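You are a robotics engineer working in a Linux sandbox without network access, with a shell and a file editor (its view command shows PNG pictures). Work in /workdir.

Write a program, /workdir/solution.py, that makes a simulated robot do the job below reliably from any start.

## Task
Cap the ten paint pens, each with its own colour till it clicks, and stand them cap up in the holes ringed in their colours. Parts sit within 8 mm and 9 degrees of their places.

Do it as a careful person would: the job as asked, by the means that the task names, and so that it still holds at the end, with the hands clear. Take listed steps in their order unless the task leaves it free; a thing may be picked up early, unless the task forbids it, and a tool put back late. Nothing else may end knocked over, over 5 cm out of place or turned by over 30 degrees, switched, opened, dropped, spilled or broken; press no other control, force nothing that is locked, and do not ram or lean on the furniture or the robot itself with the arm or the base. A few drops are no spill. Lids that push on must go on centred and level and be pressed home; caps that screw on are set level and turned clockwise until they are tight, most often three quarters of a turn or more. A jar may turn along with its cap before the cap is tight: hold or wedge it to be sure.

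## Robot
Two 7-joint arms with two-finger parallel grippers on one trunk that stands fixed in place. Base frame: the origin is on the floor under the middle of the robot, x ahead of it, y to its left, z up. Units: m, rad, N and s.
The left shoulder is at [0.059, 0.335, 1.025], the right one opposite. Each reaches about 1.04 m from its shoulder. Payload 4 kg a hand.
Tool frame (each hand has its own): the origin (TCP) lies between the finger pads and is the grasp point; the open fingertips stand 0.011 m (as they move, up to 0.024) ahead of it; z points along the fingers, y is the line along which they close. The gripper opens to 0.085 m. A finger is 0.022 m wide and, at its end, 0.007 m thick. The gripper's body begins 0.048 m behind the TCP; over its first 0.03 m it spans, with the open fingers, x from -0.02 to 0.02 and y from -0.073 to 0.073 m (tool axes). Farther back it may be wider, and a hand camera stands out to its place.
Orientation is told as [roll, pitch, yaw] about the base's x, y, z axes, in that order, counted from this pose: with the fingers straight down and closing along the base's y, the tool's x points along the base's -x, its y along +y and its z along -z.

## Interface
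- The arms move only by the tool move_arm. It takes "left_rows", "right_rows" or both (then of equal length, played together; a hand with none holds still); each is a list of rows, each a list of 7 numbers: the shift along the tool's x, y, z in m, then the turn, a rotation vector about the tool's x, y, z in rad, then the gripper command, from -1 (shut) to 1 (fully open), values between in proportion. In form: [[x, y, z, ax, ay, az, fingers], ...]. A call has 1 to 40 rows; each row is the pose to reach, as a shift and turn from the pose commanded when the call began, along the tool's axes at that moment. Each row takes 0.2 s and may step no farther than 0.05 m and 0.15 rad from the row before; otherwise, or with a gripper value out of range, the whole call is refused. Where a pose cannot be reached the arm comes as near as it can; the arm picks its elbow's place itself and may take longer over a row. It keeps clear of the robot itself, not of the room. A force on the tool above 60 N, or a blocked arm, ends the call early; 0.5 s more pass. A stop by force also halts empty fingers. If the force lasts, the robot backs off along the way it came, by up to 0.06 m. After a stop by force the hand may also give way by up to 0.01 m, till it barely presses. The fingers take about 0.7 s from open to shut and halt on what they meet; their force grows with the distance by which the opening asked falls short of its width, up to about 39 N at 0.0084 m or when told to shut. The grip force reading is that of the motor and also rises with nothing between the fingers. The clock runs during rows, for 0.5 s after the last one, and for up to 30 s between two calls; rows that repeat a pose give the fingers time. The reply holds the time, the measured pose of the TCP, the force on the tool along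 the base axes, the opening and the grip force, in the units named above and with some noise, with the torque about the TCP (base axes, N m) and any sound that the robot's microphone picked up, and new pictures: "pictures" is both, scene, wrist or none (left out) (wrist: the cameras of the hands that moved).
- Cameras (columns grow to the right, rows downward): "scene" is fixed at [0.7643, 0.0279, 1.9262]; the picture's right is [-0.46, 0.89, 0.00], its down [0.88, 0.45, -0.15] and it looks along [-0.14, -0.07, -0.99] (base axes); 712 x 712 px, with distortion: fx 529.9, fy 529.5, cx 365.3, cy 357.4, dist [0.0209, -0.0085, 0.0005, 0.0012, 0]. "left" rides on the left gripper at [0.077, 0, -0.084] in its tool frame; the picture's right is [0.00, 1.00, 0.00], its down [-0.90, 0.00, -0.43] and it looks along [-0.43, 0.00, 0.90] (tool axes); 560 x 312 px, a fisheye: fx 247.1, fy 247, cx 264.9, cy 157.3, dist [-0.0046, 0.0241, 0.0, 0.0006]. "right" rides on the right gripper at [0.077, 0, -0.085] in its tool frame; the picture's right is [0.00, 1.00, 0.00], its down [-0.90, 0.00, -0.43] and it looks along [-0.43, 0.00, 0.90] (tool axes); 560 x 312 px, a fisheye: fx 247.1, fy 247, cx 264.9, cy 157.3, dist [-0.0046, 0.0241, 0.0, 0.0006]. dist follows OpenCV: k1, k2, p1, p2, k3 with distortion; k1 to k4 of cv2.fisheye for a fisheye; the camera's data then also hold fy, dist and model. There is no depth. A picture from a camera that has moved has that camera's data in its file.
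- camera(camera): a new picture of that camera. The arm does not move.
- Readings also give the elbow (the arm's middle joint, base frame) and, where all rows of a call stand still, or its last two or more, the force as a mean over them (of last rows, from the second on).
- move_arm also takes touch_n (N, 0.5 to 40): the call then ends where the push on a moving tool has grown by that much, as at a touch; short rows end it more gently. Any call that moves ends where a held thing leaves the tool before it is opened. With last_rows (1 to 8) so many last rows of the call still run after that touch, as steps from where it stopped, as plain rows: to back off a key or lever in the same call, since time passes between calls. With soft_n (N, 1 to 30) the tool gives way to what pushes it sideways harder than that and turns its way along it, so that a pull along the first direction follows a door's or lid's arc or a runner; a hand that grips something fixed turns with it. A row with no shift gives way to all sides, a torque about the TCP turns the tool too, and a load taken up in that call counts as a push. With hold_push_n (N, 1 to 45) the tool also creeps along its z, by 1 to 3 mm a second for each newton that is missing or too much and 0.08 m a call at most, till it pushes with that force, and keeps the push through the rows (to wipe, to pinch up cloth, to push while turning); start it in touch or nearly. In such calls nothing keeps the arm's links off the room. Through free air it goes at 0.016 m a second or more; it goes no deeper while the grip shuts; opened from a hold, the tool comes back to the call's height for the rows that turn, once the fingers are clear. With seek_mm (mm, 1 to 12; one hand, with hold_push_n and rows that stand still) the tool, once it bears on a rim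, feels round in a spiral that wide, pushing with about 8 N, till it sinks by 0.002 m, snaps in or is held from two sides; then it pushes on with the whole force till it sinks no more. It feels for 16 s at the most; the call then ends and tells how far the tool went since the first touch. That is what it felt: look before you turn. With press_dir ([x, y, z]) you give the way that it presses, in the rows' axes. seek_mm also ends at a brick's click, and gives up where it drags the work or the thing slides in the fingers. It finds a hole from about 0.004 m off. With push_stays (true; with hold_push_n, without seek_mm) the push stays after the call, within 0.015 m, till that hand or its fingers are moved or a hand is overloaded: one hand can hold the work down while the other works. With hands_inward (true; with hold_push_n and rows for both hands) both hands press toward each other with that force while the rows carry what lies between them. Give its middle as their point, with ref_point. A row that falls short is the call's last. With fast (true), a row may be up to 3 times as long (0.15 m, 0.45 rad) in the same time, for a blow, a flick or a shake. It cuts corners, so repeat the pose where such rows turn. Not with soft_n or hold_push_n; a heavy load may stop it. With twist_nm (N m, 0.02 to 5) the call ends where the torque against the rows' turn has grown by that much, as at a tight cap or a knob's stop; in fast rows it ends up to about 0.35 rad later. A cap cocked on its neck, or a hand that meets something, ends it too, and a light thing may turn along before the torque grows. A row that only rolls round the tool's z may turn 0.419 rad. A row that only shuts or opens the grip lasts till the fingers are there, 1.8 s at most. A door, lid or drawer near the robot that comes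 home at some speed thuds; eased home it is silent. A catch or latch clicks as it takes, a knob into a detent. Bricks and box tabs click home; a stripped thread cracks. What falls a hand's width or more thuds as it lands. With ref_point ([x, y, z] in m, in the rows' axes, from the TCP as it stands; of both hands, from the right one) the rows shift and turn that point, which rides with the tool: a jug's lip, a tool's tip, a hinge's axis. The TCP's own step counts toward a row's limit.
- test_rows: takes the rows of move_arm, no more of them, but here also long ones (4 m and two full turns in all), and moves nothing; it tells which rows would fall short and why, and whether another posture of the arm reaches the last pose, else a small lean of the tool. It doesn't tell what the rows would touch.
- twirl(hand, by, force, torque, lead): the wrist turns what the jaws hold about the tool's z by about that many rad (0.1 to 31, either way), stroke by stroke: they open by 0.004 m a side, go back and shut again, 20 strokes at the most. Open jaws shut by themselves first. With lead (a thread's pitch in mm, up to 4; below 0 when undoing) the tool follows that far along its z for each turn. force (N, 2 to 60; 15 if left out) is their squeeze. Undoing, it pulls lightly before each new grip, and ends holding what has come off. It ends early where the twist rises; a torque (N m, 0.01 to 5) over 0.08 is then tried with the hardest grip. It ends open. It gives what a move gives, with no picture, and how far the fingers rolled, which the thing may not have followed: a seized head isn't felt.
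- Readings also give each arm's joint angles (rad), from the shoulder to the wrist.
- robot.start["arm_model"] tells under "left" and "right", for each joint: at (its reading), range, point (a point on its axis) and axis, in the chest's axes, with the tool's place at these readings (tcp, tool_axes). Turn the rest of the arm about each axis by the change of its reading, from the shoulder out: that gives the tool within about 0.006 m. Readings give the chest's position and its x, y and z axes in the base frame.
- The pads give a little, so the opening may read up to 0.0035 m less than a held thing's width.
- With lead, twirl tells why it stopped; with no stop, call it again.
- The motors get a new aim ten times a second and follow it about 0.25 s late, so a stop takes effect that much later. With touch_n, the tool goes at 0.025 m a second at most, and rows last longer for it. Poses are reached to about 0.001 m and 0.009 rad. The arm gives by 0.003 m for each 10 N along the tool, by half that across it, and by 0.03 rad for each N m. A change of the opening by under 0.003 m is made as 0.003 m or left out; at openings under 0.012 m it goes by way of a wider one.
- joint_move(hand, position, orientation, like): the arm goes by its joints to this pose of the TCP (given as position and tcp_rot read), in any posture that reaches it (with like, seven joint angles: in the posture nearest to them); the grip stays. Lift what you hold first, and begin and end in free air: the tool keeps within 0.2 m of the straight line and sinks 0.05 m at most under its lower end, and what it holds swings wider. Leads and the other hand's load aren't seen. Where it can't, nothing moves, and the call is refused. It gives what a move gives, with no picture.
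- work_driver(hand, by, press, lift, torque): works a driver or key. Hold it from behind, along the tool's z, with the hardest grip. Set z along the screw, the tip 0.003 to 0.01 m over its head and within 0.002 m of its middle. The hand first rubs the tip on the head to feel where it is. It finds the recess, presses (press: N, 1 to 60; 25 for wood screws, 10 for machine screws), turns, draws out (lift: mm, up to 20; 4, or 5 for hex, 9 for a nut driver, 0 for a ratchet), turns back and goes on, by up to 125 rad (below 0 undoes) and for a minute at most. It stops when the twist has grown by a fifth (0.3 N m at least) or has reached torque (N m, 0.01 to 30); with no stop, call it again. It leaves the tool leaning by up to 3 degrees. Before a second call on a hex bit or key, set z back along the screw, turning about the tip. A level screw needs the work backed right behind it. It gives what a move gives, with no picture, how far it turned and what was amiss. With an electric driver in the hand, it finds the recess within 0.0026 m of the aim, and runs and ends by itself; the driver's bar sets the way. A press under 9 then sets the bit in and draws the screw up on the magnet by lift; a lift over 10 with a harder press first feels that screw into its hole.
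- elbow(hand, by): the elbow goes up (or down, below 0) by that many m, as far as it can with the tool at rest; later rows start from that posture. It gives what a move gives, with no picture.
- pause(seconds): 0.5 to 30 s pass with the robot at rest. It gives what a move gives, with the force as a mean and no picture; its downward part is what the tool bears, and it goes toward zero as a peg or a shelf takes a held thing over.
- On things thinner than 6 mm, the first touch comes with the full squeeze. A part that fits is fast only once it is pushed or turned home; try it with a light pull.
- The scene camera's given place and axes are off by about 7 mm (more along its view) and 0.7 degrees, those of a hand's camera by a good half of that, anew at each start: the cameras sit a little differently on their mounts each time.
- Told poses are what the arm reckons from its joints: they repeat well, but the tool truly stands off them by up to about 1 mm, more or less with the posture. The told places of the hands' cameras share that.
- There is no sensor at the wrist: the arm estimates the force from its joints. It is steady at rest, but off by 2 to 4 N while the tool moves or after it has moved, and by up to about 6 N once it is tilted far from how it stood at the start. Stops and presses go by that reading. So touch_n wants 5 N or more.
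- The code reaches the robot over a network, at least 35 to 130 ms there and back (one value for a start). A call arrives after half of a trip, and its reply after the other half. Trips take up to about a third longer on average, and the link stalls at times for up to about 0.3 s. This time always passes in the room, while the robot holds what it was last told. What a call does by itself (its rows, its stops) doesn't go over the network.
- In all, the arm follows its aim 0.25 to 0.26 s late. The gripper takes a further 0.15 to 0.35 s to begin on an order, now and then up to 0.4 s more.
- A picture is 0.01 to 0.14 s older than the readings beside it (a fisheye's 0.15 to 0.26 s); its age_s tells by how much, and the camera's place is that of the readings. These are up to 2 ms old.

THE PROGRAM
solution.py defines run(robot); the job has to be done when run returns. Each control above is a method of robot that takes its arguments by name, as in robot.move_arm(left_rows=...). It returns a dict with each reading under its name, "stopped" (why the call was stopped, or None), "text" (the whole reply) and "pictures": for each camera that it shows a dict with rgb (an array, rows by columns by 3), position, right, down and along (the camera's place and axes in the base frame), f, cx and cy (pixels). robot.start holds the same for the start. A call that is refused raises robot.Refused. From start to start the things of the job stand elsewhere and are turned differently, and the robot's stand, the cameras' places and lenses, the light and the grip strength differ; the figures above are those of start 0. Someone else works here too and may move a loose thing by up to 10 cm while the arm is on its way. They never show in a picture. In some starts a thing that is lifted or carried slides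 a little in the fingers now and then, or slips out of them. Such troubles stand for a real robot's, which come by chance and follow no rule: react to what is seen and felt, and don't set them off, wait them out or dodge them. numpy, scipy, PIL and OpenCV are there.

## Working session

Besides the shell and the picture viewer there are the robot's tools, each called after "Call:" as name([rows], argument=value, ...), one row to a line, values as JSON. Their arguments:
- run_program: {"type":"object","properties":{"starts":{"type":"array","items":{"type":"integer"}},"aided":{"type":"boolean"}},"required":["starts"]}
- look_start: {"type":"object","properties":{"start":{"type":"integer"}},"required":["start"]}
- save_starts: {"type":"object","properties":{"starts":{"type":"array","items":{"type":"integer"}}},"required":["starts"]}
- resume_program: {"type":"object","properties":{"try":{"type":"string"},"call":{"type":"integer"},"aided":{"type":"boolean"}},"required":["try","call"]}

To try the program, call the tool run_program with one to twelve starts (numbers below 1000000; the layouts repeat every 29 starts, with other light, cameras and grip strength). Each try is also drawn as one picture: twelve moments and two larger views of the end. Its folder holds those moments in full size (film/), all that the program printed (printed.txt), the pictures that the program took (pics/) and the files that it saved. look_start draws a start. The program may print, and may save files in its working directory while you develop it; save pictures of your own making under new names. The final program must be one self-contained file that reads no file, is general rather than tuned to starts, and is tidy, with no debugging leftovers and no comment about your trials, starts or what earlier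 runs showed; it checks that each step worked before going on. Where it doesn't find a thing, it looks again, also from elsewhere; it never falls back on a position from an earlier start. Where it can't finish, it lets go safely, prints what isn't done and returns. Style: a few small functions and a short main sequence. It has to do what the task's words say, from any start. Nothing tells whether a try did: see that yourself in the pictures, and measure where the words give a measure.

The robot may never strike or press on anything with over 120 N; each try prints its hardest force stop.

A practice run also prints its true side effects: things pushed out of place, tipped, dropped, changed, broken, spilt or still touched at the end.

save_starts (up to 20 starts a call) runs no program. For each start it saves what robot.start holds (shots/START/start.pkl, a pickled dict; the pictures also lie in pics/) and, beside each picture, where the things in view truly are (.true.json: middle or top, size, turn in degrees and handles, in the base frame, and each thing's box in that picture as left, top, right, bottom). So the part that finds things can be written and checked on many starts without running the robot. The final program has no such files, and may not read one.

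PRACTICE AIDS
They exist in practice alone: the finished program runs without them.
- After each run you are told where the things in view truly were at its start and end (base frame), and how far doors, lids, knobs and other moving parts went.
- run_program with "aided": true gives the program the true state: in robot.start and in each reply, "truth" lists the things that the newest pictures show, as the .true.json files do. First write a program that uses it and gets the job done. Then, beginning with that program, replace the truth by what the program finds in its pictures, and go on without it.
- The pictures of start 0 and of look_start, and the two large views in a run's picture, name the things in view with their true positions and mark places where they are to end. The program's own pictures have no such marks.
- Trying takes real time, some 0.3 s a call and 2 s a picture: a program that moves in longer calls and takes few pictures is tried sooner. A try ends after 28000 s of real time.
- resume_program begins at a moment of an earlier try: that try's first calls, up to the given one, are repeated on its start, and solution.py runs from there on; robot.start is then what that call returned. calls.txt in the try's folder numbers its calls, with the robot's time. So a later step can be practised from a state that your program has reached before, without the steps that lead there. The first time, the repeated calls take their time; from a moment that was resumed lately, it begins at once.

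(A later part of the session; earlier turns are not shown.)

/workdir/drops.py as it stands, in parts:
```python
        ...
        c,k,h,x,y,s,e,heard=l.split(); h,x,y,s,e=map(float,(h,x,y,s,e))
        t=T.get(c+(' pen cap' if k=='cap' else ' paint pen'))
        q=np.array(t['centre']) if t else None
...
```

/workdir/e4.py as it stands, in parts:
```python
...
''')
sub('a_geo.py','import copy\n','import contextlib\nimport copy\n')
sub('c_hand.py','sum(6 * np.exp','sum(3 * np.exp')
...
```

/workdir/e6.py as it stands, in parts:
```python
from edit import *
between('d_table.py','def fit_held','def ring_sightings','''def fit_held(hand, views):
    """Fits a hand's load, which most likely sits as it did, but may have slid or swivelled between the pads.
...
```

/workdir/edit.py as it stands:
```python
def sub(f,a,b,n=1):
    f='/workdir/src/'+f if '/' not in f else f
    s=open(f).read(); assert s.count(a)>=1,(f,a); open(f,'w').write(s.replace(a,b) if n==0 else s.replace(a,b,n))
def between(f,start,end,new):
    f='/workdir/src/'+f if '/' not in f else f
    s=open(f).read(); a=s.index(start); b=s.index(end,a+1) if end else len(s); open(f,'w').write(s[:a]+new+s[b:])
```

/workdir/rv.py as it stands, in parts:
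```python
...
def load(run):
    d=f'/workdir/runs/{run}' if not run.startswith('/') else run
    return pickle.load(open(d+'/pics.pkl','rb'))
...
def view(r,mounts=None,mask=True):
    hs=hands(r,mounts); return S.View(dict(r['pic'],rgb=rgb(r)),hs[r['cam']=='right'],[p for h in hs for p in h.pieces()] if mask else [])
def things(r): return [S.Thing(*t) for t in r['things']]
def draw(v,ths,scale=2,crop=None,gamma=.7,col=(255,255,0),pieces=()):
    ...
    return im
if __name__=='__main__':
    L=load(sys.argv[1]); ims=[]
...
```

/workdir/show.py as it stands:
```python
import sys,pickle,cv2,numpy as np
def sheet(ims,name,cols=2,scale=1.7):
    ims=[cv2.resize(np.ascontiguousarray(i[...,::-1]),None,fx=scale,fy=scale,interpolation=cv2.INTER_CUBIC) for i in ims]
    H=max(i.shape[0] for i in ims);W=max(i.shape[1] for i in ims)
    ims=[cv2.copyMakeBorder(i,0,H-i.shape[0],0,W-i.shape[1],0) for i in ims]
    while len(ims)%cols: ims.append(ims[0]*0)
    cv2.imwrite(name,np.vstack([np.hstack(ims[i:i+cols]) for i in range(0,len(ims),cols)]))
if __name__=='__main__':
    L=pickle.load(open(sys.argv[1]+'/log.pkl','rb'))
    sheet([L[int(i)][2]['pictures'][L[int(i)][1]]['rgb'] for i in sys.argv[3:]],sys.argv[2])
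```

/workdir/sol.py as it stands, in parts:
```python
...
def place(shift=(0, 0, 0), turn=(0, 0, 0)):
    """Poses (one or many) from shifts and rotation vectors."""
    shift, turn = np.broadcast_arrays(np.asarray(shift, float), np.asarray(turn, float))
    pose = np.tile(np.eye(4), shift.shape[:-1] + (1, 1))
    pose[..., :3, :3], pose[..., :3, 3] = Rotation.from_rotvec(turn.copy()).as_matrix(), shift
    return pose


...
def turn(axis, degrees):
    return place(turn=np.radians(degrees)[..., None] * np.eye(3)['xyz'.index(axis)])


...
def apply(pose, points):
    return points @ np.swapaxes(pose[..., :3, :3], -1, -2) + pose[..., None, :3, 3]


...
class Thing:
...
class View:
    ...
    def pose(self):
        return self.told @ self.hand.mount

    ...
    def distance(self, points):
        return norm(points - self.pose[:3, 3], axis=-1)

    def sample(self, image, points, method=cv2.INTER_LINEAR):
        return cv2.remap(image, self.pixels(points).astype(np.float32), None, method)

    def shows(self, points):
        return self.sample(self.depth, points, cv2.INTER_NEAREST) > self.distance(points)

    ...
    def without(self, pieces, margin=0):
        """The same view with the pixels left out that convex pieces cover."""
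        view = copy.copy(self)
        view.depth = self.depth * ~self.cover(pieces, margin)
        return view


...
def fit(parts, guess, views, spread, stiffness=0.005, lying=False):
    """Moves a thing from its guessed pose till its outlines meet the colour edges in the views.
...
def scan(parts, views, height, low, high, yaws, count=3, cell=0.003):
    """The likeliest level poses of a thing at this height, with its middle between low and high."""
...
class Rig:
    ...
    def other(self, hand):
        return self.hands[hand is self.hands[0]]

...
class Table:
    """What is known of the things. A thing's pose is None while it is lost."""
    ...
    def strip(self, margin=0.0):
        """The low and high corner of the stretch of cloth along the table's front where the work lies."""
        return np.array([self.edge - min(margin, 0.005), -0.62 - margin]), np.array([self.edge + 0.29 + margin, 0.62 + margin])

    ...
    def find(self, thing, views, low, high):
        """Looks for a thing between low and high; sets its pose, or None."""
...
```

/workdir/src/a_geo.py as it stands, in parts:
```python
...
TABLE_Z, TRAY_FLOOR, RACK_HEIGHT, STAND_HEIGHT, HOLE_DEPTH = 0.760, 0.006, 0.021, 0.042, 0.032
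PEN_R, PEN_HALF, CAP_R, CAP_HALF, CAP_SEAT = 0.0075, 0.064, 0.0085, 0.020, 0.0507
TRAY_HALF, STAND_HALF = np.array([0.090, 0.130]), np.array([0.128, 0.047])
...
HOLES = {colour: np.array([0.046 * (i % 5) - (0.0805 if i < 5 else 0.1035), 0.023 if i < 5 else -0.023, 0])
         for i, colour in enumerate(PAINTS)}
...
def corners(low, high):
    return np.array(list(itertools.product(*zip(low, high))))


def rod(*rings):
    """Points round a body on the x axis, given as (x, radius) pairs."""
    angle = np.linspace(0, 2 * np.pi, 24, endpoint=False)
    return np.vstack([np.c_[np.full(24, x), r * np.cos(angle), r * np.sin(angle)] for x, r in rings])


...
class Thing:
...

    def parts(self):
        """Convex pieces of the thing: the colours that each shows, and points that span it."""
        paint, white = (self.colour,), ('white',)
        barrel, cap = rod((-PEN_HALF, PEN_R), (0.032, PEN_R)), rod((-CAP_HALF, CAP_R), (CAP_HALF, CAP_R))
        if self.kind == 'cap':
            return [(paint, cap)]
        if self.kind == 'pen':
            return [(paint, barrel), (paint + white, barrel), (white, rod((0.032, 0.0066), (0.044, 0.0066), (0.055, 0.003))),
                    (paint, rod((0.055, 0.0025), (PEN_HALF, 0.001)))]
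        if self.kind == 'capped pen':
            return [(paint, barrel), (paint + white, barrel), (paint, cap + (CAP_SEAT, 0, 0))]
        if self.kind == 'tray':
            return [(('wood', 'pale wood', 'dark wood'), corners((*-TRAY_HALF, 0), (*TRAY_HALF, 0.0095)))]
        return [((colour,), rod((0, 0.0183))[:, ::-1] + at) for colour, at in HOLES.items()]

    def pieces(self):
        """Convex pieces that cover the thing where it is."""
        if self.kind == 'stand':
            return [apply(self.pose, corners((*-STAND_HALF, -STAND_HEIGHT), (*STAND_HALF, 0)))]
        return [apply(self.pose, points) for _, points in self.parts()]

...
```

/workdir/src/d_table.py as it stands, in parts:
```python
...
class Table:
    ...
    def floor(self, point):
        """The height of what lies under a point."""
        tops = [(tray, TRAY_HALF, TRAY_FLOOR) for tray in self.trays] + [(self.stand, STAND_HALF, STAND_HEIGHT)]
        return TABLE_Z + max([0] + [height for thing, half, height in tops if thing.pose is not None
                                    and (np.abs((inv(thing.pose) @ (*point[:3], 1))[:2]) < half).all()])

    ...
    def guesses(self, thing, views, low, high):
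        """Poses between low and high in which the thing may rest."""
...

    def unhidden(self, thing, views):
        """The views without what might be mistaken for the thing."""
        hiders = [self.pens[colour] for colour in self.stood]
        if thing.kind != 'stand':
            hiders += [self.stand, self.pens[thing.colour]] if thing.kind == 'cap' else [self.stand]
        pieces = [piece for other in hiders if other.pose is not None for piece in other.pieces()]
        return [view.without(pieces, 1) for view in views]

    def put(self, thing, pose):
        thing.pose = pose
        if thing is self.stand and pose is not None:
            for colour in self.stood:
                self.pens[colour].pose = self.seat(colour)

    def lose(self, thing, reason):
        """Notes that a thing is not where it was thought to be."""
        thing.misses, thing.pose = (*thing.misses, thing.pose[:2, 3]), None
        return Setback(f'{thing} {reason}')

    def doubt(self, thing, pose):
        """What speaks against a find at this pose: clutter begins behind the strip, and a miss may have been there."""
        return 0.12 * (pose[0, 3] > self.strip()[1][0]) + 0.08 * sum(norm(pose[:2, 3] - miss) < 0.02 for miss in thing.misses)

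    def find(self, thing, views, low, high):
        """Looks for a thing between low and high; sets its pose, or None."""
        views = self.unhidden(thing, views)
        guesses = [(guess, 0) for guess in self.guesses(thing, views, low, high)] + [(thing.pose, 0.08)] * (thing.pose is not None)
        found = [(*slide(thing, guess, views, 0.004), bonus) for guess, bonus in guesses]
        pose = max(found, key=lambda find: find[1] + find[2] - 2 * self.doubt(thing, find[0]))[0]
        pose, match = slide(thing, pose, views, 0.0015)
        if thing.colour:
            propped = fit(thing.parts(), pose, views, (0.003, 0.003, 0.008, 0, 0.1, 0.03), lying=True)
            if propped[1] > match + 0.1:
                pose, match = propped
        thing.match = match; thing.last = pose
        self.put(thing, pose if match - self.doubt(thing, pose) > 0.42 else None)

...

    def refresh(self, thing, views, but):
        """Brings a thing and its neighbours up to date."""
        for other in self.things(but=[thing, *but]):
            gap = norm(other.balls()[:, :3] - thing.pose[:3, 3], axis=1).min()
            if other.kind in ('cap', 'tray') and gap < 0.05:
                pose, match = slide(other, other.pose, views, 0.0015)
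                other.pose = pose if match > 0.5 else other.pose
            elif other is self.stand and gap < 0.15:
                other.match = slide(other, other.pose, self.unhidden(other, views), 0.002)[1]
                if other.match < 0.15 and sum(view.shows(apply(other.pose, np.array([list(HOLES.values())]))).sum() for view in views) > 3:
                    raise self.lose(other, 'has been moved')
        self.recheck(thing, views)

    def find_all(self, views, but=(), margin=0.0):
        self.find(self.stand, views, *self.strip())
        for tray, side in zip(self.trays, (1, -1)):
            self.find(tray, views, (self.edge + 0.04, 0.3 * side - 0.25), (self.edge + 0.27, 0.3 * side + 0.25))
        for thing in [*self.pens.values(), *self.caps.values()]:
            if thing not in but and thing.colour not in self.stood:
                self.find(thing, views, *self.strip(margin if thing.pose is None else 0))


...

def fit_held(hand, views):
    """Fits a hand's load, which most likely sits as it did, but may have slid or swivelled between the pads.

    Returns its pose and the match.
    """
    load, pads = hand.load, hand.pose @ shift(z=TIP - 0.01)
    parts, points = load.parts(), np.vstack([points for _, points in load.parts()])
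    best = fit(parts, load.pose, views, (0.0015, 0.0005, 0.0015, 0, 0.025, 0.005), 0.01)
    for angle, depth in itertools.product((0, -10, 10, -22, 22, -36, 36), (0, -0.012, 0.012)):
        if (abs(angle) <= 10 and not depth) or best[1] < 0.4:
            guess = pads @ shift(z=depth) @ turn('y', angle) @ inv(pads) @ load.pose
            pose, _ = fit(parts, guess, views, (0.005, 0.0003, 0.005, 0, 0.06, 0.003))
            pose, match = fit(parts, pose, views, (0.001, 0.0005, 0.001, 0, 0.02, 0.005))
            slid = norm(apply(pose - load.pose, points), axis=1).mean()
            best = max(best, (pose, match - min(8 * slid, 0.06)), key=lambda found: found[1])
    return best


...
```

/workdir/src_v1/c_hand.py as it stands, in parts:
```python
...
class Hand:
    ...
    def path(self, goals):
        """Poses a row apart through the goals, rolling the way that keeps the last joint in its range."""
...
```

```bash
cd /workdir && cat > ev_drop.py <<'E'
"""finder on dropped things: ev_drop.py [starts]; writes v/a.png of failures"""
from rv import *
import os,time
from multiprocessing import Pool
def one(d):
    P=load(d); T={}; out=[]
    for p in P[-18:]: T.update({t['name']:t for t in p['truth'] or []})
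    drops=[l.split() for l in open(f'runs/{d}/drops.txt')]
    if not drops: return out
    tb=S.Table(float(drops[0][6])); ths=things(P[12])
    tb.stand=ths[0]; tb.trays=ths[1:3]
    for t in ths[3:]: (tb.caps if t.kind=='cap' else tb.pens)[t.colour]=t
    sv=[[view(p) for p in P[len(P)-18+6*k:][:6]] for k in range(3)]
    moved=[(tb.caps if k=='cap' else tb.pens)[c] for c,k,*_ in drops]
    for t in moved:
        tr=T.get(t.colour+(' pen cap' if t.kind=='cap' else ' paint pen'))
        if t.kind=='pen' and tr: t.pose=S.place(tr['centre'])@S.turn('z',tr['yaw']+90)
    for t in moved:
        tr=T.get(t.colour+(' pen cap' if t.kind=='cap' else ' paint pen'))
        if tr and tr['centre'][2]>.9: continue
        res=[]; old=t.pose
        for k,m in enumerate((.05,.1,.15)):
            t.pose=None; tb.find(t,sv[k],*tb.strip(m))
            e=(t.last[:3,3]-tr['centre'])*1e3 if tr else np.zeros(3)+999
            res.append((t.pose is not None,t.match,e,t.last))
        t.pose=old
        ok=lambda r: r[0] and np.linalg.norm(r[2][:2])<6 and abs(r[2][2])<4.5
        first=next((r for r in res if r[0]),None)
        good=first is not None and ok(first) or (first is None and (not tr or tr['centre'][2]<.5))
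        im=None
        if not good and tr and tr['centre'][2]>.5:
            c=np.array(tr['centre']); vs=[v for s in sv for v in s if v.shows(c[None,None])[0,0]]
            v=min(vs,key=lambda v:v.distance(c)); im=draw(v,[S.Thing(t.kind,t.colour,(first or res[0])[3])],3,(c,100,80))
            cv2.putText(im,f'{d[9:]} {t.colour} {t.kind}',(2,12),0,.5,(255,255,255))
        out.append((good,f"{d[9:]:>3} {t.colour:7}{t.kind} z {tr['centre'][2] if tr else 0:.3f} tilt {tr['tilt'] if tr else 0:3.0f} "+' | '.join(f'{"Y" if r[0] else "n"} {r[1]:.2f} {np.round(r[2]).astype(int)}' for r in res),im))
    return out
if __name__=='__main__':
    ds=[os.path.basename(d) for d in sorted(glob.glob('runs/015_*')) if len(sys.argv)<2 or d.split('start')[1] in sys.argv[1:]]
    R=[r for o in Pool(2).map(one,ds,1) for r in o]
    for g,s,_ in R:
        if not g or os.environ.get('ALL'): print('  ' if g else 'XX',s)
    print(sum(r[0] for r in R),'of',len(R))
    ims=[r[2] for r in R if r[2] is not None]
    if ims: sheet(ims,'v/a.png',5,.85)
E
export OMP_NUM_THREADS=1; time ALL=1 python3 ev_drop.py
```

```text
XX   0 red    cap z 0.774 tilt  90 n 0.01 [85 17  1] | n 0.00 [ -3 593  12] | n 0.00 [-87 520  -6]
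     0 orange cap z 0.771 tilt  90 Y 0.94 [1 0 0] | Y 0.91 [ 2 -1 -2] | Y 0.93 [ 2  0 -2]
     0 yellow cap z 0.780 tilt 109 Y 0.48 [1 0 2] | n 0.41 [ 1 -1 -5] | n 0.21 [10 -2  6]
     0 teal   cap z 0.768 tilt  90 Y 0.99 [ 2 -1  1] | Y 0.99 [ 2 -1  1] | Y 0.99 [2 0 1]
     0 green  pen z 0.767 tilt  90 Y 0.64 [1 0 1] | Y 0.65 [1 0 1] | Y 0.64 [1 0 1]
XX   0 purple pen z 0.780 tilt  84 Y 0.60 [  2  -5 -11] | Y 0.60 [-1 30  1] | Y 0.61 [-1 30  1]
XX   1 red    cap z 0.810 tilt  90 n 0.12 [-64 334 -35] | n 0.17 [-65 335 -36] | n 0.11 [-65 334 -36]
XX   1 yellow cap z 0.785 tilt 129 Y 0.84 [  0   0 -11] | Y 0.75 [  2  -1 -11] | Y 0.78 [  1  -1 -11]
     1 teal   cap z 0.774 tilt  90 Y 0.89 [-1  0  1] | Y 0.87 [0 0 0] | Y 0.88 [0 0 0]
     1 purple pen z 0.768 tilt  90 Y 0.67 [0 1 1] | Y 0.70 [0 1 0] | Y 0.70 [0 1 0]
    12 red    cap z 0.768 tilt  90 Y 0.99 [0 0 0] | Y 0.97 [0 0 1] | Y 0.97 [0 0 1]
    12 yellow cap z 0.774 tilt  90 Y 0.98 [ 0 -1  1] | Y 0.98 [ 1  1 -6] | Y 0.98 [ 1  1 -6]
XX  12 teal   cap z 0.774 tilt 109 Y 0.80 [ 0  2 -5] | Y 0.85 [ 0  2 -5] | Y 0.80 [ 0  2 -6]
    12 green  pen z 0.768 tilt  90 Y 0.90 [0 1 0] | Y 0.86 [0 1 1] | Y 0.88 [0 1 1]
    12 purple pen z 0.785 tilt  79 Y 0.61 [ 0 -1 -4] | Y 0.60 [ 1 -1 -4] | Y 0.60 [-1  0 -4]
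XX  12 black  pen z 0.775 tilt  89 n 0.39 [ 0  0 -2] | n 0.46 [ 125 -259   -6] | n 0.46 [ 125 -259   -7]
     2 red    cap z 0.776 tilt  84 Y 0.98 [ 0 -1 -2] | Y 0.98 [-1  0 -2] | Y 0.99 [ 0 -1 -2]
     3 yellow cap z 0.774 tilt  90 Y 0.87 [ 1 -1  0] | Y 0.85 [ 1 -1  0] | Y 0.85 [ 1 -1  1]
XX   3 teal   cap z 0.794 tilt  72 n 0.41 [ 0  9 -8] | Y 0.42 [ 1  8 -8] | n 0.39 [ 1  9 -8]
     4 orange cap z 0.768 tilt  90 Y 0.96 [1 0 0] | Y 0.96 [1 0 1] | Y 0.96 [1 0 0]
     4 yellow cap z 0.768 tilt  90 Y 0.91 [0 0 1] | Y 0.86 [0 0 1] | Y 0.87 [0 0 1]
XX   4 green  cap z 0.768 tilt  90 n 0.28 [-10   0  12] | Y 0.44 [-6 -4 16] | n 0.40 [-173  167    0]
     4 teal   cap z 0.768 tilt  90 Y 0.74 [0 2 1] | Y 0.75 [0 2 1] | Y 0.79 [1 3 1]
     4 green  pen z 0.767 tilt  90 Y 0.84 [0 2 2] | Y 0.83 [-32  13   2] | Y 0.84 [0 1 1]
XX   4 teal   pen z 0.767 tilt  90 n 0.01 [  33 -230   14] | n 0.01 [   8 -246   14] | n 0.01 [  32 -232   14]
XX   4 blue   pen z 0.767 tilt  90 Y 0.46 [-171  533    1] | n 0.42 [-170  528   14] | n 0.37 [-171  528   14]
     4 purple pen z 0.768 tilt  90 Y 0.75 [0 0 1] | Y 0.73 [0 0 0] | Y 0.73 [0 0 1]
XX   4 pink   pen z 0.773 tilt  90 n 0.37 [ 98 699  -4] | n 0.34 [ 97 698  -4] | n 0.38 [0 1 8]
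     4 brown  pen z 0.767 tilt  90 Y 0.81 [1 2 2] | Y 0.81 [1 0 2] | Y 0.78 [1 2 2]
     4 black  pen z 0.785 tilt 102 Y 0.55 [ 1  1 -4] | Y 0.68 [ 2 -1 -3] | Y 0.69 [ 2 -1 -3]
     5 red    cap z 0.778 tilt 102 Y 0.82 [ 1  0 -4] | Y 0.82 [ 1  0 -3] | Y 0.81 [ 1  0 -3]
     5 orange cap z 0.768 tilt  90 Y 0.97 [0 0 1] | Y 0.96 [0 0 1] | Y 0.95 [1 0 0]
     5 yellow cap z 0.774 tilt  90 Y 0.95 [0 0 0] | Y 0.94 [0 1 0] | Y 0.96 [0 1 0]
     5 teal   cap z 0.777 tilt  97 Y 0.99 [ 0  2 -3] | Y 0.99 [ 0  2 -3] | Y 0.99 [ 1  2 -3]
     5 green  pen z 0.008 tilt  90 n 0.17 [ 157 -468  760] | n 0.23 [  32 -200  761] | n 0.01 [ 188 -361  773]
XX   5 purple pen z 0.795 tilt  91 n 0.34 [ -73 -633  -26] | n 0.37 [ -72 -632  -27] | Y 0.49 [-1 32 -1]
     5 black  pen z 0.768 tilt  90 Y 0.71 [0 1 1] | Y 0.70 [0 2 1] | Y 0.68 [0 1 1]
     6 red    cap z 0.777 tilt  90 Y 0.59 [-1  2 -2] | Y 0.53 [ 0  1 -8] | Y 0.57 [-2  2  3]
XX   6 orange cap z 0.810 tilt  90 n 0.37 [-90 347 -28] | n 0.24 [-102  347  -24] | n 0.35 [-91 346 -29]
     6 yellow cap z 0.774 tilt  90 Y 0.99 [-1  1  0] | Y 0.98 [-1  1  0] | Y 0.99 [-1  1  0]
     6 green  cap z 0.008 tilt  90 n 0.00 [ 484 -257  760] | n 0.00 [ 243 -164  760] | n 0.00 [ 465 -262  772]
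XX   6 green  pen z 0.774 tilt  90 Y 0.59 [-1  1  7] | Y 0.58 [-2 -1  7] | Y 0.58 [-2  1  7]
     6 teal   pen z 0.771 tilt  97 Y 0.61 [-2  0 -3] | Y 0.63 [-2  0 -3] | Y 0.60 [-2  0 -3]
     6 blue   pen z 0.008 tilt  90 n 0.36 [ 88 533 773] | n 0.32 [ 88 533 773] | n 0.36 [126 611 761]
     6 brown  pen z 0.774 tilt  90 Y 0.82 [-1  1 -1] | Y 0.78 [-1  0 -1] | Y 0.78 [-2  1 -1]
XX   6 black  pen z 0.782 tilt 104 n 0.24 [-2  1 -1] | n 0.22 [-4  2 -1] | n 0.25 [-3  2 -1]
XX   7 red    cap z 0.781 tilt  68 n 0.33 [  3 671   5] | n 0.23 [-8  0  5] | n 0.00 [ 45 664  -7]
XX   7 orange cap z 0.810 tilt  90 n 0.05 [ 12 239 -36] | n 0.03 [ 10 252 -35] | n 0.04 [ 11 239 -35]
     7 yellow cap z 0.768 tilt  90 Y 0.99 [-1  0  0] | Y 0.99 [0 1 0] | Y 0.99 [-1  0  1]
     8 red    cap z 0.774 tilt  90 Y 0.92 [0 0 0] | Y 0.92 [0 0 1] | Y 0.91 [0 0 0]
XX   8 yellow cap z 0.774 tilt  90 n 0.00 [  79 -613    0] | n 0.38 [1 0 0] | n 0.38 [ 1 -1  0]
33 of 51
real	1m54.684s
user	3m36.075s
sys	0m2.992s
```

View /workdir/v/a.png

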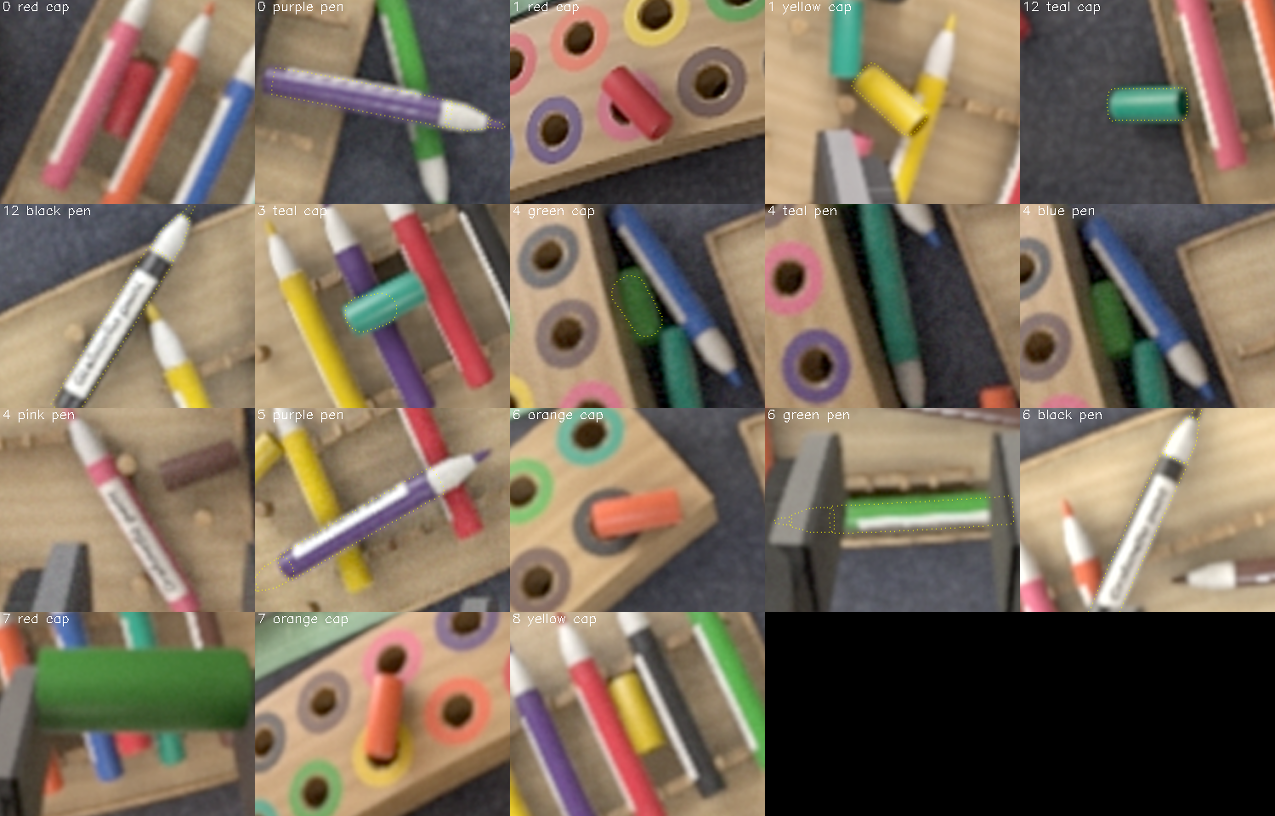

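```bash
cd /workdir && cat > t57.py <<'E'
from rv import *
ims=[]
for d,c in (('015_start4','pink'),('015_start12','black'),('015_start6','black'),('015_start0','purple'),('015_start4','brown'),('015_start5','black')):
    P=load(d); T={}
    for p in P[-18:]: T.update({t['name']:t for t in p['truth'] or []})
    tr=T[c+' paint pen']; pose=S.place(tr['centre'])@S.turn('z',tr['yaw']+90)@S.turn('y',tr['tilt']-90)
    g=np.stack(np.meshgrid(np.arange(-.07,.07,.0002),np.arange(-.015,.015,.0002),[0.004]),-1)[:,:,0]
    g=S.apply(pose,g.reshape(-1,3)).reshape(g.shape)
    vs=[view(p) for p in P[-18:]]; vs=[v for v in vs if v.shows(g).mean()>.9]
    v=min(vs,key=lambda v:v.distance(pose[:3,3])); im=v.sample(v.picture['rgb'],g,cv2.INTER_CUBIC).copy()
    for x in range(0,700,50): im[:8+8*(x==350),x]=(255,255,0)
    ims.append(im)
sheet(ims,'v/a.png',2,.9)
E
python3 t57.py; cat ev_find.py; cat ev_hand.py; grep -h "  grip " runs/014_*/log.txt | awk '{for(i=1;i<=NF;i++) if($i=="cost") print $(i-1),$(i+1)}' | sort -k2 -n -r | head -12 | tr '\n' ';'
```

```text
"""true vs best false match on survey sets"""
from rv import *
from numpy.linalg import inv,norm
import multiprocessing as mp,time,re,os
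cv2.setNumThreads(1)
def work(run):
    L=load(run); tags=[r['tag'] for r in L]
    k=tags.index('sight_grip'); m=[h['mount'] for h in L[k]['hands']]
    vs=[view(r,m) for r in L[k-12:k-6]]; T={t['name']:t for r in L[:k] for t in r['truth'] or []}
    st=pickle.load(open(f'runs/{run}/states.pkl','rb')); edge=pickle.loads(st[min(st)])[1]
    tb=S.Table(edge); t0=time.time(); tb.find_all(vs); out=[]
    for th in [*tb.pens.values(),*tb.caps.values()]:
        t=T.get(th.colour+(' pen cap' if th.kind=='cap' else ' paint pen')); p=th.pose; m1=th.match
        err=None if t is None or p is None else (p[:3,3]-t['centre'])*1e3
        if p is None and t is not None: p=S.place(t['centre'])@S.turn('z',t['yaw']+90)
        if p is None: out.append((run,th.colour,th.kind,m1,err,0,None,None)); continue
        th.pose=p; hid=[v.without(th.pieces(),6) for v in vs]; o=S.Thing(th.kind,th.colour)
        old=tb.put; tb.put=lambda a,b:None
        tb.find(o,hid,*tb.strip(.12)); tb.put=old
        out.append((run,th.colour,th.kind,m1,err,o.match,o.last[:3,3]-(edge,0,0),p))
    print(run,'stand %.2f trays %.2f %.2f'%(tb.stand.match,*[t.match for t in tb.trays]))
    return out
if __name__=='__main__':
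    runs=sys.argv[1:] or [f'011_start{n}' for n in (1,3,5,6,7,11,25)]
    with mp.Pool(2) as p: R=sum(p.map(work,runs,1),[])
    pickle.dump(R,open('cache/find.res','wb'))
    for kind in('pen','cap'):
        for c in S.PAINTS:
            X=[x for x in R if x[1]==c and x[2]==kind]; e=[norm(x[4]) for x in X if x[4] is not None]
            print(kind,'%-7s'%c,'true',' '.join('%2d'%(100*x[3]) for x in X),' false',' '.join('%2d'%(100*x[5]) for x in X),' err %.1f'%max(e,default=0))
from rv import *
from numpy.linalg import inv,norm
import glob,time,importlib,multiprocessing as mp
from dataclasses import replace
cv2.setNumThreads(1)
def true_hold(h,T):
    t=T.get(h.load.colour+(' pen cap' if h.load.kind=='cap' else ' paint pen'))
    if not t: return None
    q=inv(h.pose)@np.r_[t['centre'],1]; l0=S.lean_of(h.hold); ls=l0+np.arange(-30,30,.25)
    ax=(h.pose@S.turn('y',ls))[:,:3,0]; tilt=np.degrees(np.arccos(ax[:,2])); c=((tilt-t['tilt'])/.5)**2+((ls-l0)/3)**2
    if h.load.kind=='cap': c=np.minimum(c,((180-tilt-t['tilt'])/.5)**2+((ls-l0)/3)**2)
    k=T.get(h.load.colour+' pen cap')
    if h.load.kind=='capped pen' and k: c+=(norm(np.array(t['centre'])+.0507*ax-k['centre'],axis=1)/.0005)**2
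    return S.shift(q[0],0,q[2])@S.turn('y',ls[c.argmin()])
def work(a):
    f,name=a; import variants; fn=getattr(variants,name); out=[]; r=np.random.default_rng(1)
    for g in pickle.load(open(f,'rb')):
        for v in g['vs']: v.shares={k:x.astype(np.float32) for k,x in v.shares.items()}; v.rgb=v.rgb.astype(np.float32); v.depth=v.depth.astype(np.float32)
        for h in g['hs']:
            if not h.load: continue
            th=true_hold(h,g['T'])
            if th is None: continue
            for case,(d,ang) in enumerate(((.001,.7),(.005,1),(.004,12))):
                ph=r.uniform(0,6.28); pads=S.shift(z=.013); prior=S.shift(d*np.cos(ph),0,d*np.sin(ph))@pads@S.turn('y',ang*r.choice([-1,1]))@inv(pads)@th
                h.hold=prior; h.load.pose=h.pose@prior; t0=time.time()
                hold,m=fn(h,g['vs'],[p for x in g['hs'] for p in x.pieces()])
                axial=abs(th[2,0])>.5 and h.load.kind=='capped pen' and g['tag']=='stand_pen'
                e=(inv(th)@hold@np.array([{'cap':-.02,'pen':.045}.get(h.load.kind,-.064 if g['tag']=='stand_pen' else .057),0,0,1]))[:3]-np.array([{'cap':-.02,'pen':.045}.get(h.load.kind,-.064 if g['tag']=='stand_pen' else .057),0,0])
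                out.append((g['run'],g['i']+2,g['tag'][:5]+' '+h.load.kind[:6],h.load.colour,case,e[2]*1e3,e[0]*1e3,m,time.time()-t0))
    return out
if __name__=='__main__':
    fs=sorted(glob.glob("cache/013*.hand"))
    for name in sys.argv[1:]:
        with mp.Pool(2) as p: R=sum(p.map(work,[(f,name) for f in fs],1),[])
        pickle.dump(R,open(f'cache/{name}.res','wb')); print('==',name,'t %.2f'%np.mean([x[-1] for x in R]))
        for k in sorted({x[2] for x in R}):
            s=''
            for c in range(3):
                A=np.array([x[5:8] for x in R if x[2]==k and x[4]==c]); a=np.abs(A[:,0]); s+='| bias %4.1f p50 %.1f p90 %4.1f >4:%2d ax90 %.1f '%(np.median(A[:,0]),np.median(a),np.percentile(a,90),(a>4).sum(),np.percentile(abs(A[:,1]),90))
            print('%-13s n%3d'%(k,len(A)),s)
pen 6.1;cap 3.4;pen 2.1;pen 2.0;pen 1.5;pen 1.5;pen 1.4;cap 1.4;pen 1.3;cap 1.3;pen 1.2;pen 1.2;
```

View /workdir/v/a.png

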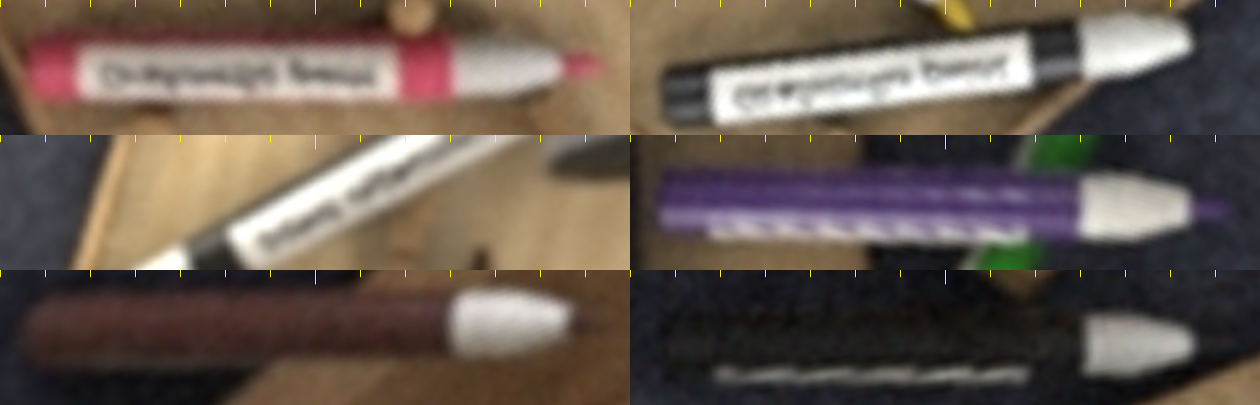

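```bash
cd /workdir && rm -rf src_v3 && cp -r src src_v3 && cat > e7.py <<'E'
from edit import *
between('a_geo.py','    def parts(self):','    def pieces(self):','''    def parts(self, label_up=False):
        """Convex pieces of the thing: the colours that each shows, and points that span it."""
        paint, white = (self.colour,), ('white',)
        barrel, cap = rod((-PEN_HALF, PEN_R), (0.032, PEN_R)), rod((-CAP_HALF, CAP_R), (CAP_HALF, CAP_R))
        bands = [rod((-PEN_HALF, PEN_R), (-0.053, PEN_R)), rod((0.019, PEN_R), (0.032, PEN_R))] if label_up else [barrel]
        body = [*((paint, band) for band in bands), (paint + white, barrel)]
        if self.kind == 'cap':
            return [(paint, cap)]
        if self.kind == 'pen':
            return [*body, (white, rod((0.032, 0.0066), (0.044, 0.0066), (0.055, 0.003))), (paint, rod((0.055, 0.0025), (PEN_HALF, 0.001)))]
        if self.kind == 'capped pen':
            return [*body, (paint, cap + (CAP_SEAT, 0, 0))]
        if self.kind == 'tray':
            return [(('wood', 'pale wood', 'dark wood'), corners((*-TRAY_HALF, 0), (*TRAY_HALF, 0.0095)))]
        return [((colour,), rod((0, 0.0183))[:, ::-1] + at) for colour, at in HOLES.items()]

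''')
between('d_table.py','    def unhidden(','    def put(','''    def unhidden(self, thing, views, height=TABLE_Z):
        """The views without what might be mistaken for a thing at this height."""
        hiders = [self.pens[colour] for colour in self.stood] + [self.pens[thing.colour]] * (thing.kind == 'cap') if thing.colour else [
            self.pens[colour] for colour in self.stood]
        if thing is not self.stand and height < TABLE_Z + STAND_HEIGHT:
            hiders.append(self.stand)
        pieces = [piece for other in hiders if other.pose is not None for piece in other.pieces()]
        return [view.without(pieces, 1) for view in views]

''')
sub('d_table.py','''        hiders = [self.pens[colour] for colour in self.stood] + [self.pens[thing.colour]] * (thing.kind == 'cap') if thing.colour else [
            self.pens[colour] for colour in self.stood]
''','''        hiders = [pen for pen in self.pens.values() if pen.colour in self.stood or (thing.kind, thing.colour) == ('cap', pen.colour)]
''')
between('d_table.py','    def find(self','    def refresh(','''    def fallen(self, thing, views, low, high):
        """Poses with their match in which a thing may have come to rest on other things or on the stand."""
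        searches = [(TABLE_Z + height, low, high) for height in (0.012, 0.03)]
        if self.stand.pose is not None:
            searches.append((TABLE_Z + STAND_HEIGHT + CAP_R, self.stand.pose[:2, 3] - 0.13, self.stand.pose[:2, 3] + 0.13))
        for height, *area in searches:
            shown = self.unhidden(thing, views, height)
            for guess in scan(thing.parts(), shown, height, *area, np.arange(0, 360, 15 if thing.kind == 'cap' else 6)):
                if height < TABLE_Z + STAND_HEIGHT:
                    pose, match = tumble(thing, tumble(thing, guess, shown, 0.004)[0], shown, 0.002)
                    yield pose, match - 0.04
                elif self.floor(guess[:3, 3]) == TABLE_Z + STAND_HEIGHT:
                    yield slide(thing, slide(thing, guess, shown, 0.004)[0], shown, 0.0015)

    def find(self, thing, views, low, high, lost=False):
        """Looks for a thing between low and high; sets its pose, or None."""
        shown = self.unhidden(thing, views)
        finds = [slide(thing, guess, shown, 0.004) for guess in self.guesses(thing, shown, low, high)]
        if thing.pose is not None:
            pose, match = slide(thing, thing.pose, self.unhidden(thing, views, thing.pose[2, 3]), 0.004)
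            finds.append((pose, match + 0.08))
        if lost:
            finds += self.fallen(thing, views, low, high)
        pose = max(finds, key=lambda find: find[1] - 2 * self.doubt(thing, find[0]))[0]
        shown = self.unhidden(thing, views, pose[2, 3])
        pose, match = slide(thing, pose, shown, 0.0015)
        if thing.colour and (propped := tumble(thing, pose, shown, 0.003))[1] > match + 0.1:
            pose, match = propped
        thing.match = match; thing.last = pose
        self.put(thing, pose if match - self.doubt(thing, pose) > 0.42 else None)

    def recheck(self, thing, views):
        """Confirms and refines a thing's pose from close by."""
        views = self.unhidden(thing, views, thing.pose[2, 3])
        pose, match = slide(thing, slide(thing, thing.pose, views, 0.004)[0], views, 0.0015)
        thing.match = match
        if match - self.doubt(thing, pose) < 0.3:
            raise self.lose(thing, 'is not where it was')
        self.put(thing, pose)

''')
between('d_table.py','                self.find(thing, views, *self.strip(margin if','def fit_held','''                lost = margin > 0 and thing.pose is None
                self.find(thing, views, *self.strip(margin * lost), lost)


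def fit_lying(thing, guess, views, spread):
    """Fits a thing on the table; a pen may have rolled its label to the top."""
    pose, match = fit(thing.parts(), guess, views, spread, 0.002, lying=True)
    if 'pen' in thing.kind and match < 0.55:
        return max((pose, match), fit(thing.parts(label_up=True), guess, views, spread, 0.002, lying=True), key=lambda found: found[1])
    return pose, match


def slide(thing, guess, views, error):
    """Fits a thing that rests on a level surface, where it can only shift and swivel."""
    up, size = np.abs(guess[2, :3]) > 0.7, {'cap': 0.03, 'stand': 0.2, 'tray': 0.2}.get(thing.kind, 0.1)
    return fit_lying(thing, guess, views, np.r_[error * ~up, error / size * up * (0, 1, 1)])


def tumble(thing, guess, views, error):
    """Fits a cap or pen that may be propped up on something."""
    size = 0.03 if thing.kind == 'cap' else 0.1
    return fit_lying(thing, guess, views, error * np.array([1, 1, 2, 0, 2.5 / size, 1 / size]))


''')
E
python3 e7.py && bash mk.sh && sed -i 's/tb.find(t,sv\[k\],\*tb.strip(m))/tb.find(t,sv[k],*tb.strip(m),True)/' ev_drop.py && export OMP_NUM_THREADS=1 && time ALL=1 python3 ev_drop.py
```

```text
XX   0 red    cap z 0.774 tilt  90 n 0.38 [-53 135  31] | n 0.28 [-49 148  36] | n 0.27 [-62 146  36]
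     0 orange cap z 0.771 tilt  90 Y 0.93 [1 1 0] | Y 0.91 [ 2 -1 -3] | Y 0.93 [ 2  0 -2]
     0 yellow cap z 0.780 tilt 109 Y 0.47 [0 0 4] | Y 0.46 [0 0 2] | Y 0.45 [1 0 2]
     0 teal   cap z 0.768 tilt  90 Y 0.99 [ 2 -1  0] | Y 0.99 [ 2 -1  0] | Y 0.99 [2 0 0]
     0 green  pen z 0.767 tilt  90 Y 0.64 [1 0 1] | Y 0.65 [1 0 1] | Y 0.64 [1 0 1]
     0 purple pen z 0.780 tilt  84 Y 0.68 [ 1 -1  1] | Y 0.67 [ 1 -1  1] | Y 0.68 [1 0 1]
     1 red    cap z 0.810 tilt  90 Y 0.81 [0 0 0] | Y 0.78 [0 1 0] | Y 0.78 [0 1 0]
XX   1 yellow cap z 0.785 tilt 129 Y 0.84 [  0   0 -10] | Y 0.75 [  2  -1 -10] | Y 0.87 [ 1  2 -1]
     1 teal   cap z 0.774 tilt  90 Y 0.89 [-1  0  1] | Y 0.87 [0 0 0] | Y 0.88 [0 0 1]
     1 purple pen z 0.768 tilt  90 Y 0.67 [0 1 0] | Y 0.70 [0 1 1] | Y 0.70 [0 1 1]
    12 red    cap z 0.768 tilt  90 Y 0.99 [0 0 1] | Y 0.97 [0 0 1] | Y 0.98 [0 0 1]
    12 yellow cap z 0.774 tilt  90 Y 0.98 [0 0 1] | Y 0.98 [ 1  1 -5] | Y 0.98 [ 1  1 -6]
    12 teal   cap z 0.774 tilt 109 Y 0.85 [0 1 1] | Y 0.85 [ 0  2 -5] | Y 0.86 [-1  1  1]
    12 green  pen z 0.768 tilt  90 Y 0.90 [ 0  1 -1] | Y 0.88 [ 0  1 -1] | Y 0.89 [ 0  0 -1]
    12 purple pen z 0.785 tilt  79 Y 0.69 [-1  1  0] | Y 0.67 [ 0  1 -1] | Y 0.65 [-1  1  0]
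    12 black  pen z 0.775 tilt  89 Y 0.56 [ 0  0 -1] | n 0.46 [ 125 -260   -7] | Y 0.55 [ 1  1 -3]
     2 red    cap z 0.776 tilt  84 Y 0.98 [ 0 -1 -1] | Y 0.98 [-1  0 -1] | Y 0.99 [ 0 -1 -2]
     3 yellow cap z 0.774 tilt  90 Y 0.87 [ 1 -1  1] | Y 0.85 [ 1 -1  1] | Y 0.85 [ 1 -1  0]
     3 teal   cap z 0.794 tilt  72 Y 0.61 [ 1 -2  0] | Y 0.57 [ 1 -1  1] | Y 0.58 [ 1 -2  0]
     4 orange cap z 0.768 tilt  90 Y 0.96 [1 0 1] | Y 0.96 [1 0 1] | Y 0.96 [1 0 1]
     4 yellow cap z 0.768 tilt  90 Y 0.91 [0 0 1] | Y 0.86 [0 0 0] | Y 0.87 [0 0 1]
XX   4 green  cap z 0.768 tilt  90 Y 0.63 [ 5 70 39] | n 0.28 [-174  162    1] | Y 0.48 [-173  167    1]
     4 teal   cap z 0.768 tilt  90 Y 0.74 [0 2 1] | Y 0.72 [0 2 0] | Y 0.79 [1 3 1]
     4 green  pen z 0.767 tilt  90 Y 0.84 [0 2 1] | Y 0.83 [-32  13   2] | Y 0.84 [0 1 1]
     4 teal   pen z 0.767 tilt  90 n 0.20 [125  55  43] | Y 0.68 [ 1 -1  2] | Y 0.67 [ 2 -2  2]
     4 blue   pen z 0.767 tilt  90 Y 0.68 [1 0 2] | Y 0.68 [ 0 -1  1] | Y 0.67 [1 0 1]
     4 purple pen z 0.768 tilt  90 Y 0.75 [0 0 1] | Y 0.73 [0 0 0] | Y 0.73 [0 0 1]
XX   4 pink   pen z 0.773 tilt  90 Y 0.66 [-1  1  8] | Y 0.63 [-1  0  8] | Y 0.71 [-1  0  3]
     4 brown  pen z 0.767 tilt  90 Y 0.81 [1 2 2] | Y 0.81 [1 1 2] | Y 0.78 [1 2 1]
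     4 black  pen z 0.785 tilt 102 Y 0.63 [ 2 -1 -2] | Y 0.67 [ 2 -1 -3] | Y 0.68 [ 2 -1 -2]
     5 red    cap z 0.778 tilt 102 Y 0.82 [ 1  0 -3] | Y 0.82 [ 1  0 -4] | Y 0.81 [ 1  0 -3]
     5 orange cap z 0.768 tilt  90 Y 0.97 [0 0 0] | Y 0.96 [1 0 1] | Y 0.95 [1 0 0]
     5 yellow cap z 0.774 tilt  90 Y 0.96 [ 0  0 -2] | Y 0.94 [0 1 1] | Y 0.98 [ 0  0 -1]
     5 teal   cap z 0.777 tilt  97 Y 0.99 [ 0  2 -2] | Y 0.99 [ 0  2 -3] | Y 0.99 [ 1  2 -3]
     5 green  pen z 0.008 tilt  90 n 0.17 [ 157 -468  761] | n 0.23 [  32 -200  760] | n 0.25 [  34 -204  784]
     5 purple pen z 0.795 tilt  91 Y 0.58 [0 0 0] | Y 0.57 [0 1 0] | Y 0.56 [0 1 0]
     5 black  pen z 0.768 tilt  90 Y 0.72 [ 1 -1 -2] | Y 0.70 [0 2 1] | Y 0.68 [0 1 0]
     6 red    cap z 0.777 tilt  90 Y 0.59 [-1  2 -3] | Y 0.61 [-2  2  3] | Y 0.58 [-2  2  4]
     6 orange cap z 0.810 tilt  90 Y 0.94 [-1  1  0] | Y 0.91 [-1  1  0] | Y 0.92 [-1  0  0]
     6 yellow cap z 0.774 tilt  90 Y 0.99 [-1  1  1] | Y 0.98 [-1  1  1] | Y 0.99 [-1  1  1]
XX   6 green  cap z 0.008 tilt  90 Y 0.53 [415 -18 802] | n 0.23 [406 -19 803] | n 0.28 [400  -8 802]
     6 green  pen z 0.774 tilt  90 Y 0.63 [-1  0  0] | Y 0.58 [-2 -1  7] | Y 0.57 [-2  1  7]
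     6 teal   pen z 0.771 tilt  97 Y 0.61 [-2  0 -3] | Y 0.63 [-2  0 -2] | Y 0.64 [-2  0  1]
     6 blue   pen z 0.008 tilt  90 n 0.36 [ 88 533 773] | n 0.41 [125 611 766] | n 0.36 [125 611 761]
     6 brown  pen z 0.774 tilt  90 Y 0.81 [-1  1 -1] | Y 0.78 [-2  0 -1] | Y 0.78 [-2  1 -1]
     6 black  pen z 0.782 tilt 104 Y 0.43 [-1  0 -1] | Y 0.46 [ 0 -1  0] | Y 0.46 [ 0 -1  0]
XX   7 red    cap z 0.781 tilt  68 Y 0.44 [ -4 674   5] | n 0.25 [ 87 198  30] | n 0.27 [ 99 200  30]
     7 orange cap z 0.810 tilt  90 Y 0.69 [-1 -1  1] | Y 0.68 [-1  0  1] | Y 0.69 [-1  0  1]
     7 yellow cap z 0.768 tilt  90 Y 0.99 [-1  0  1] | Y 0.99 [0 1 1] | Y 0.99 [-1  0  1]
     8 red    cap z 0.774 tilt  90 Y 0.92 [0 0 1] | Y 0.92 [0 0 0] | Y 0.91 [0 0 0]
XX   8 yellow cap z 0.774 tilt  90 n 0.38 [  20 -277   36] | Y 0.42 [ 0 -1  6] | n 0.38 [ 1 -1  0]
44 of 51
real	8m51.826s
user	15m38.176s
sys	0m20.104s
```

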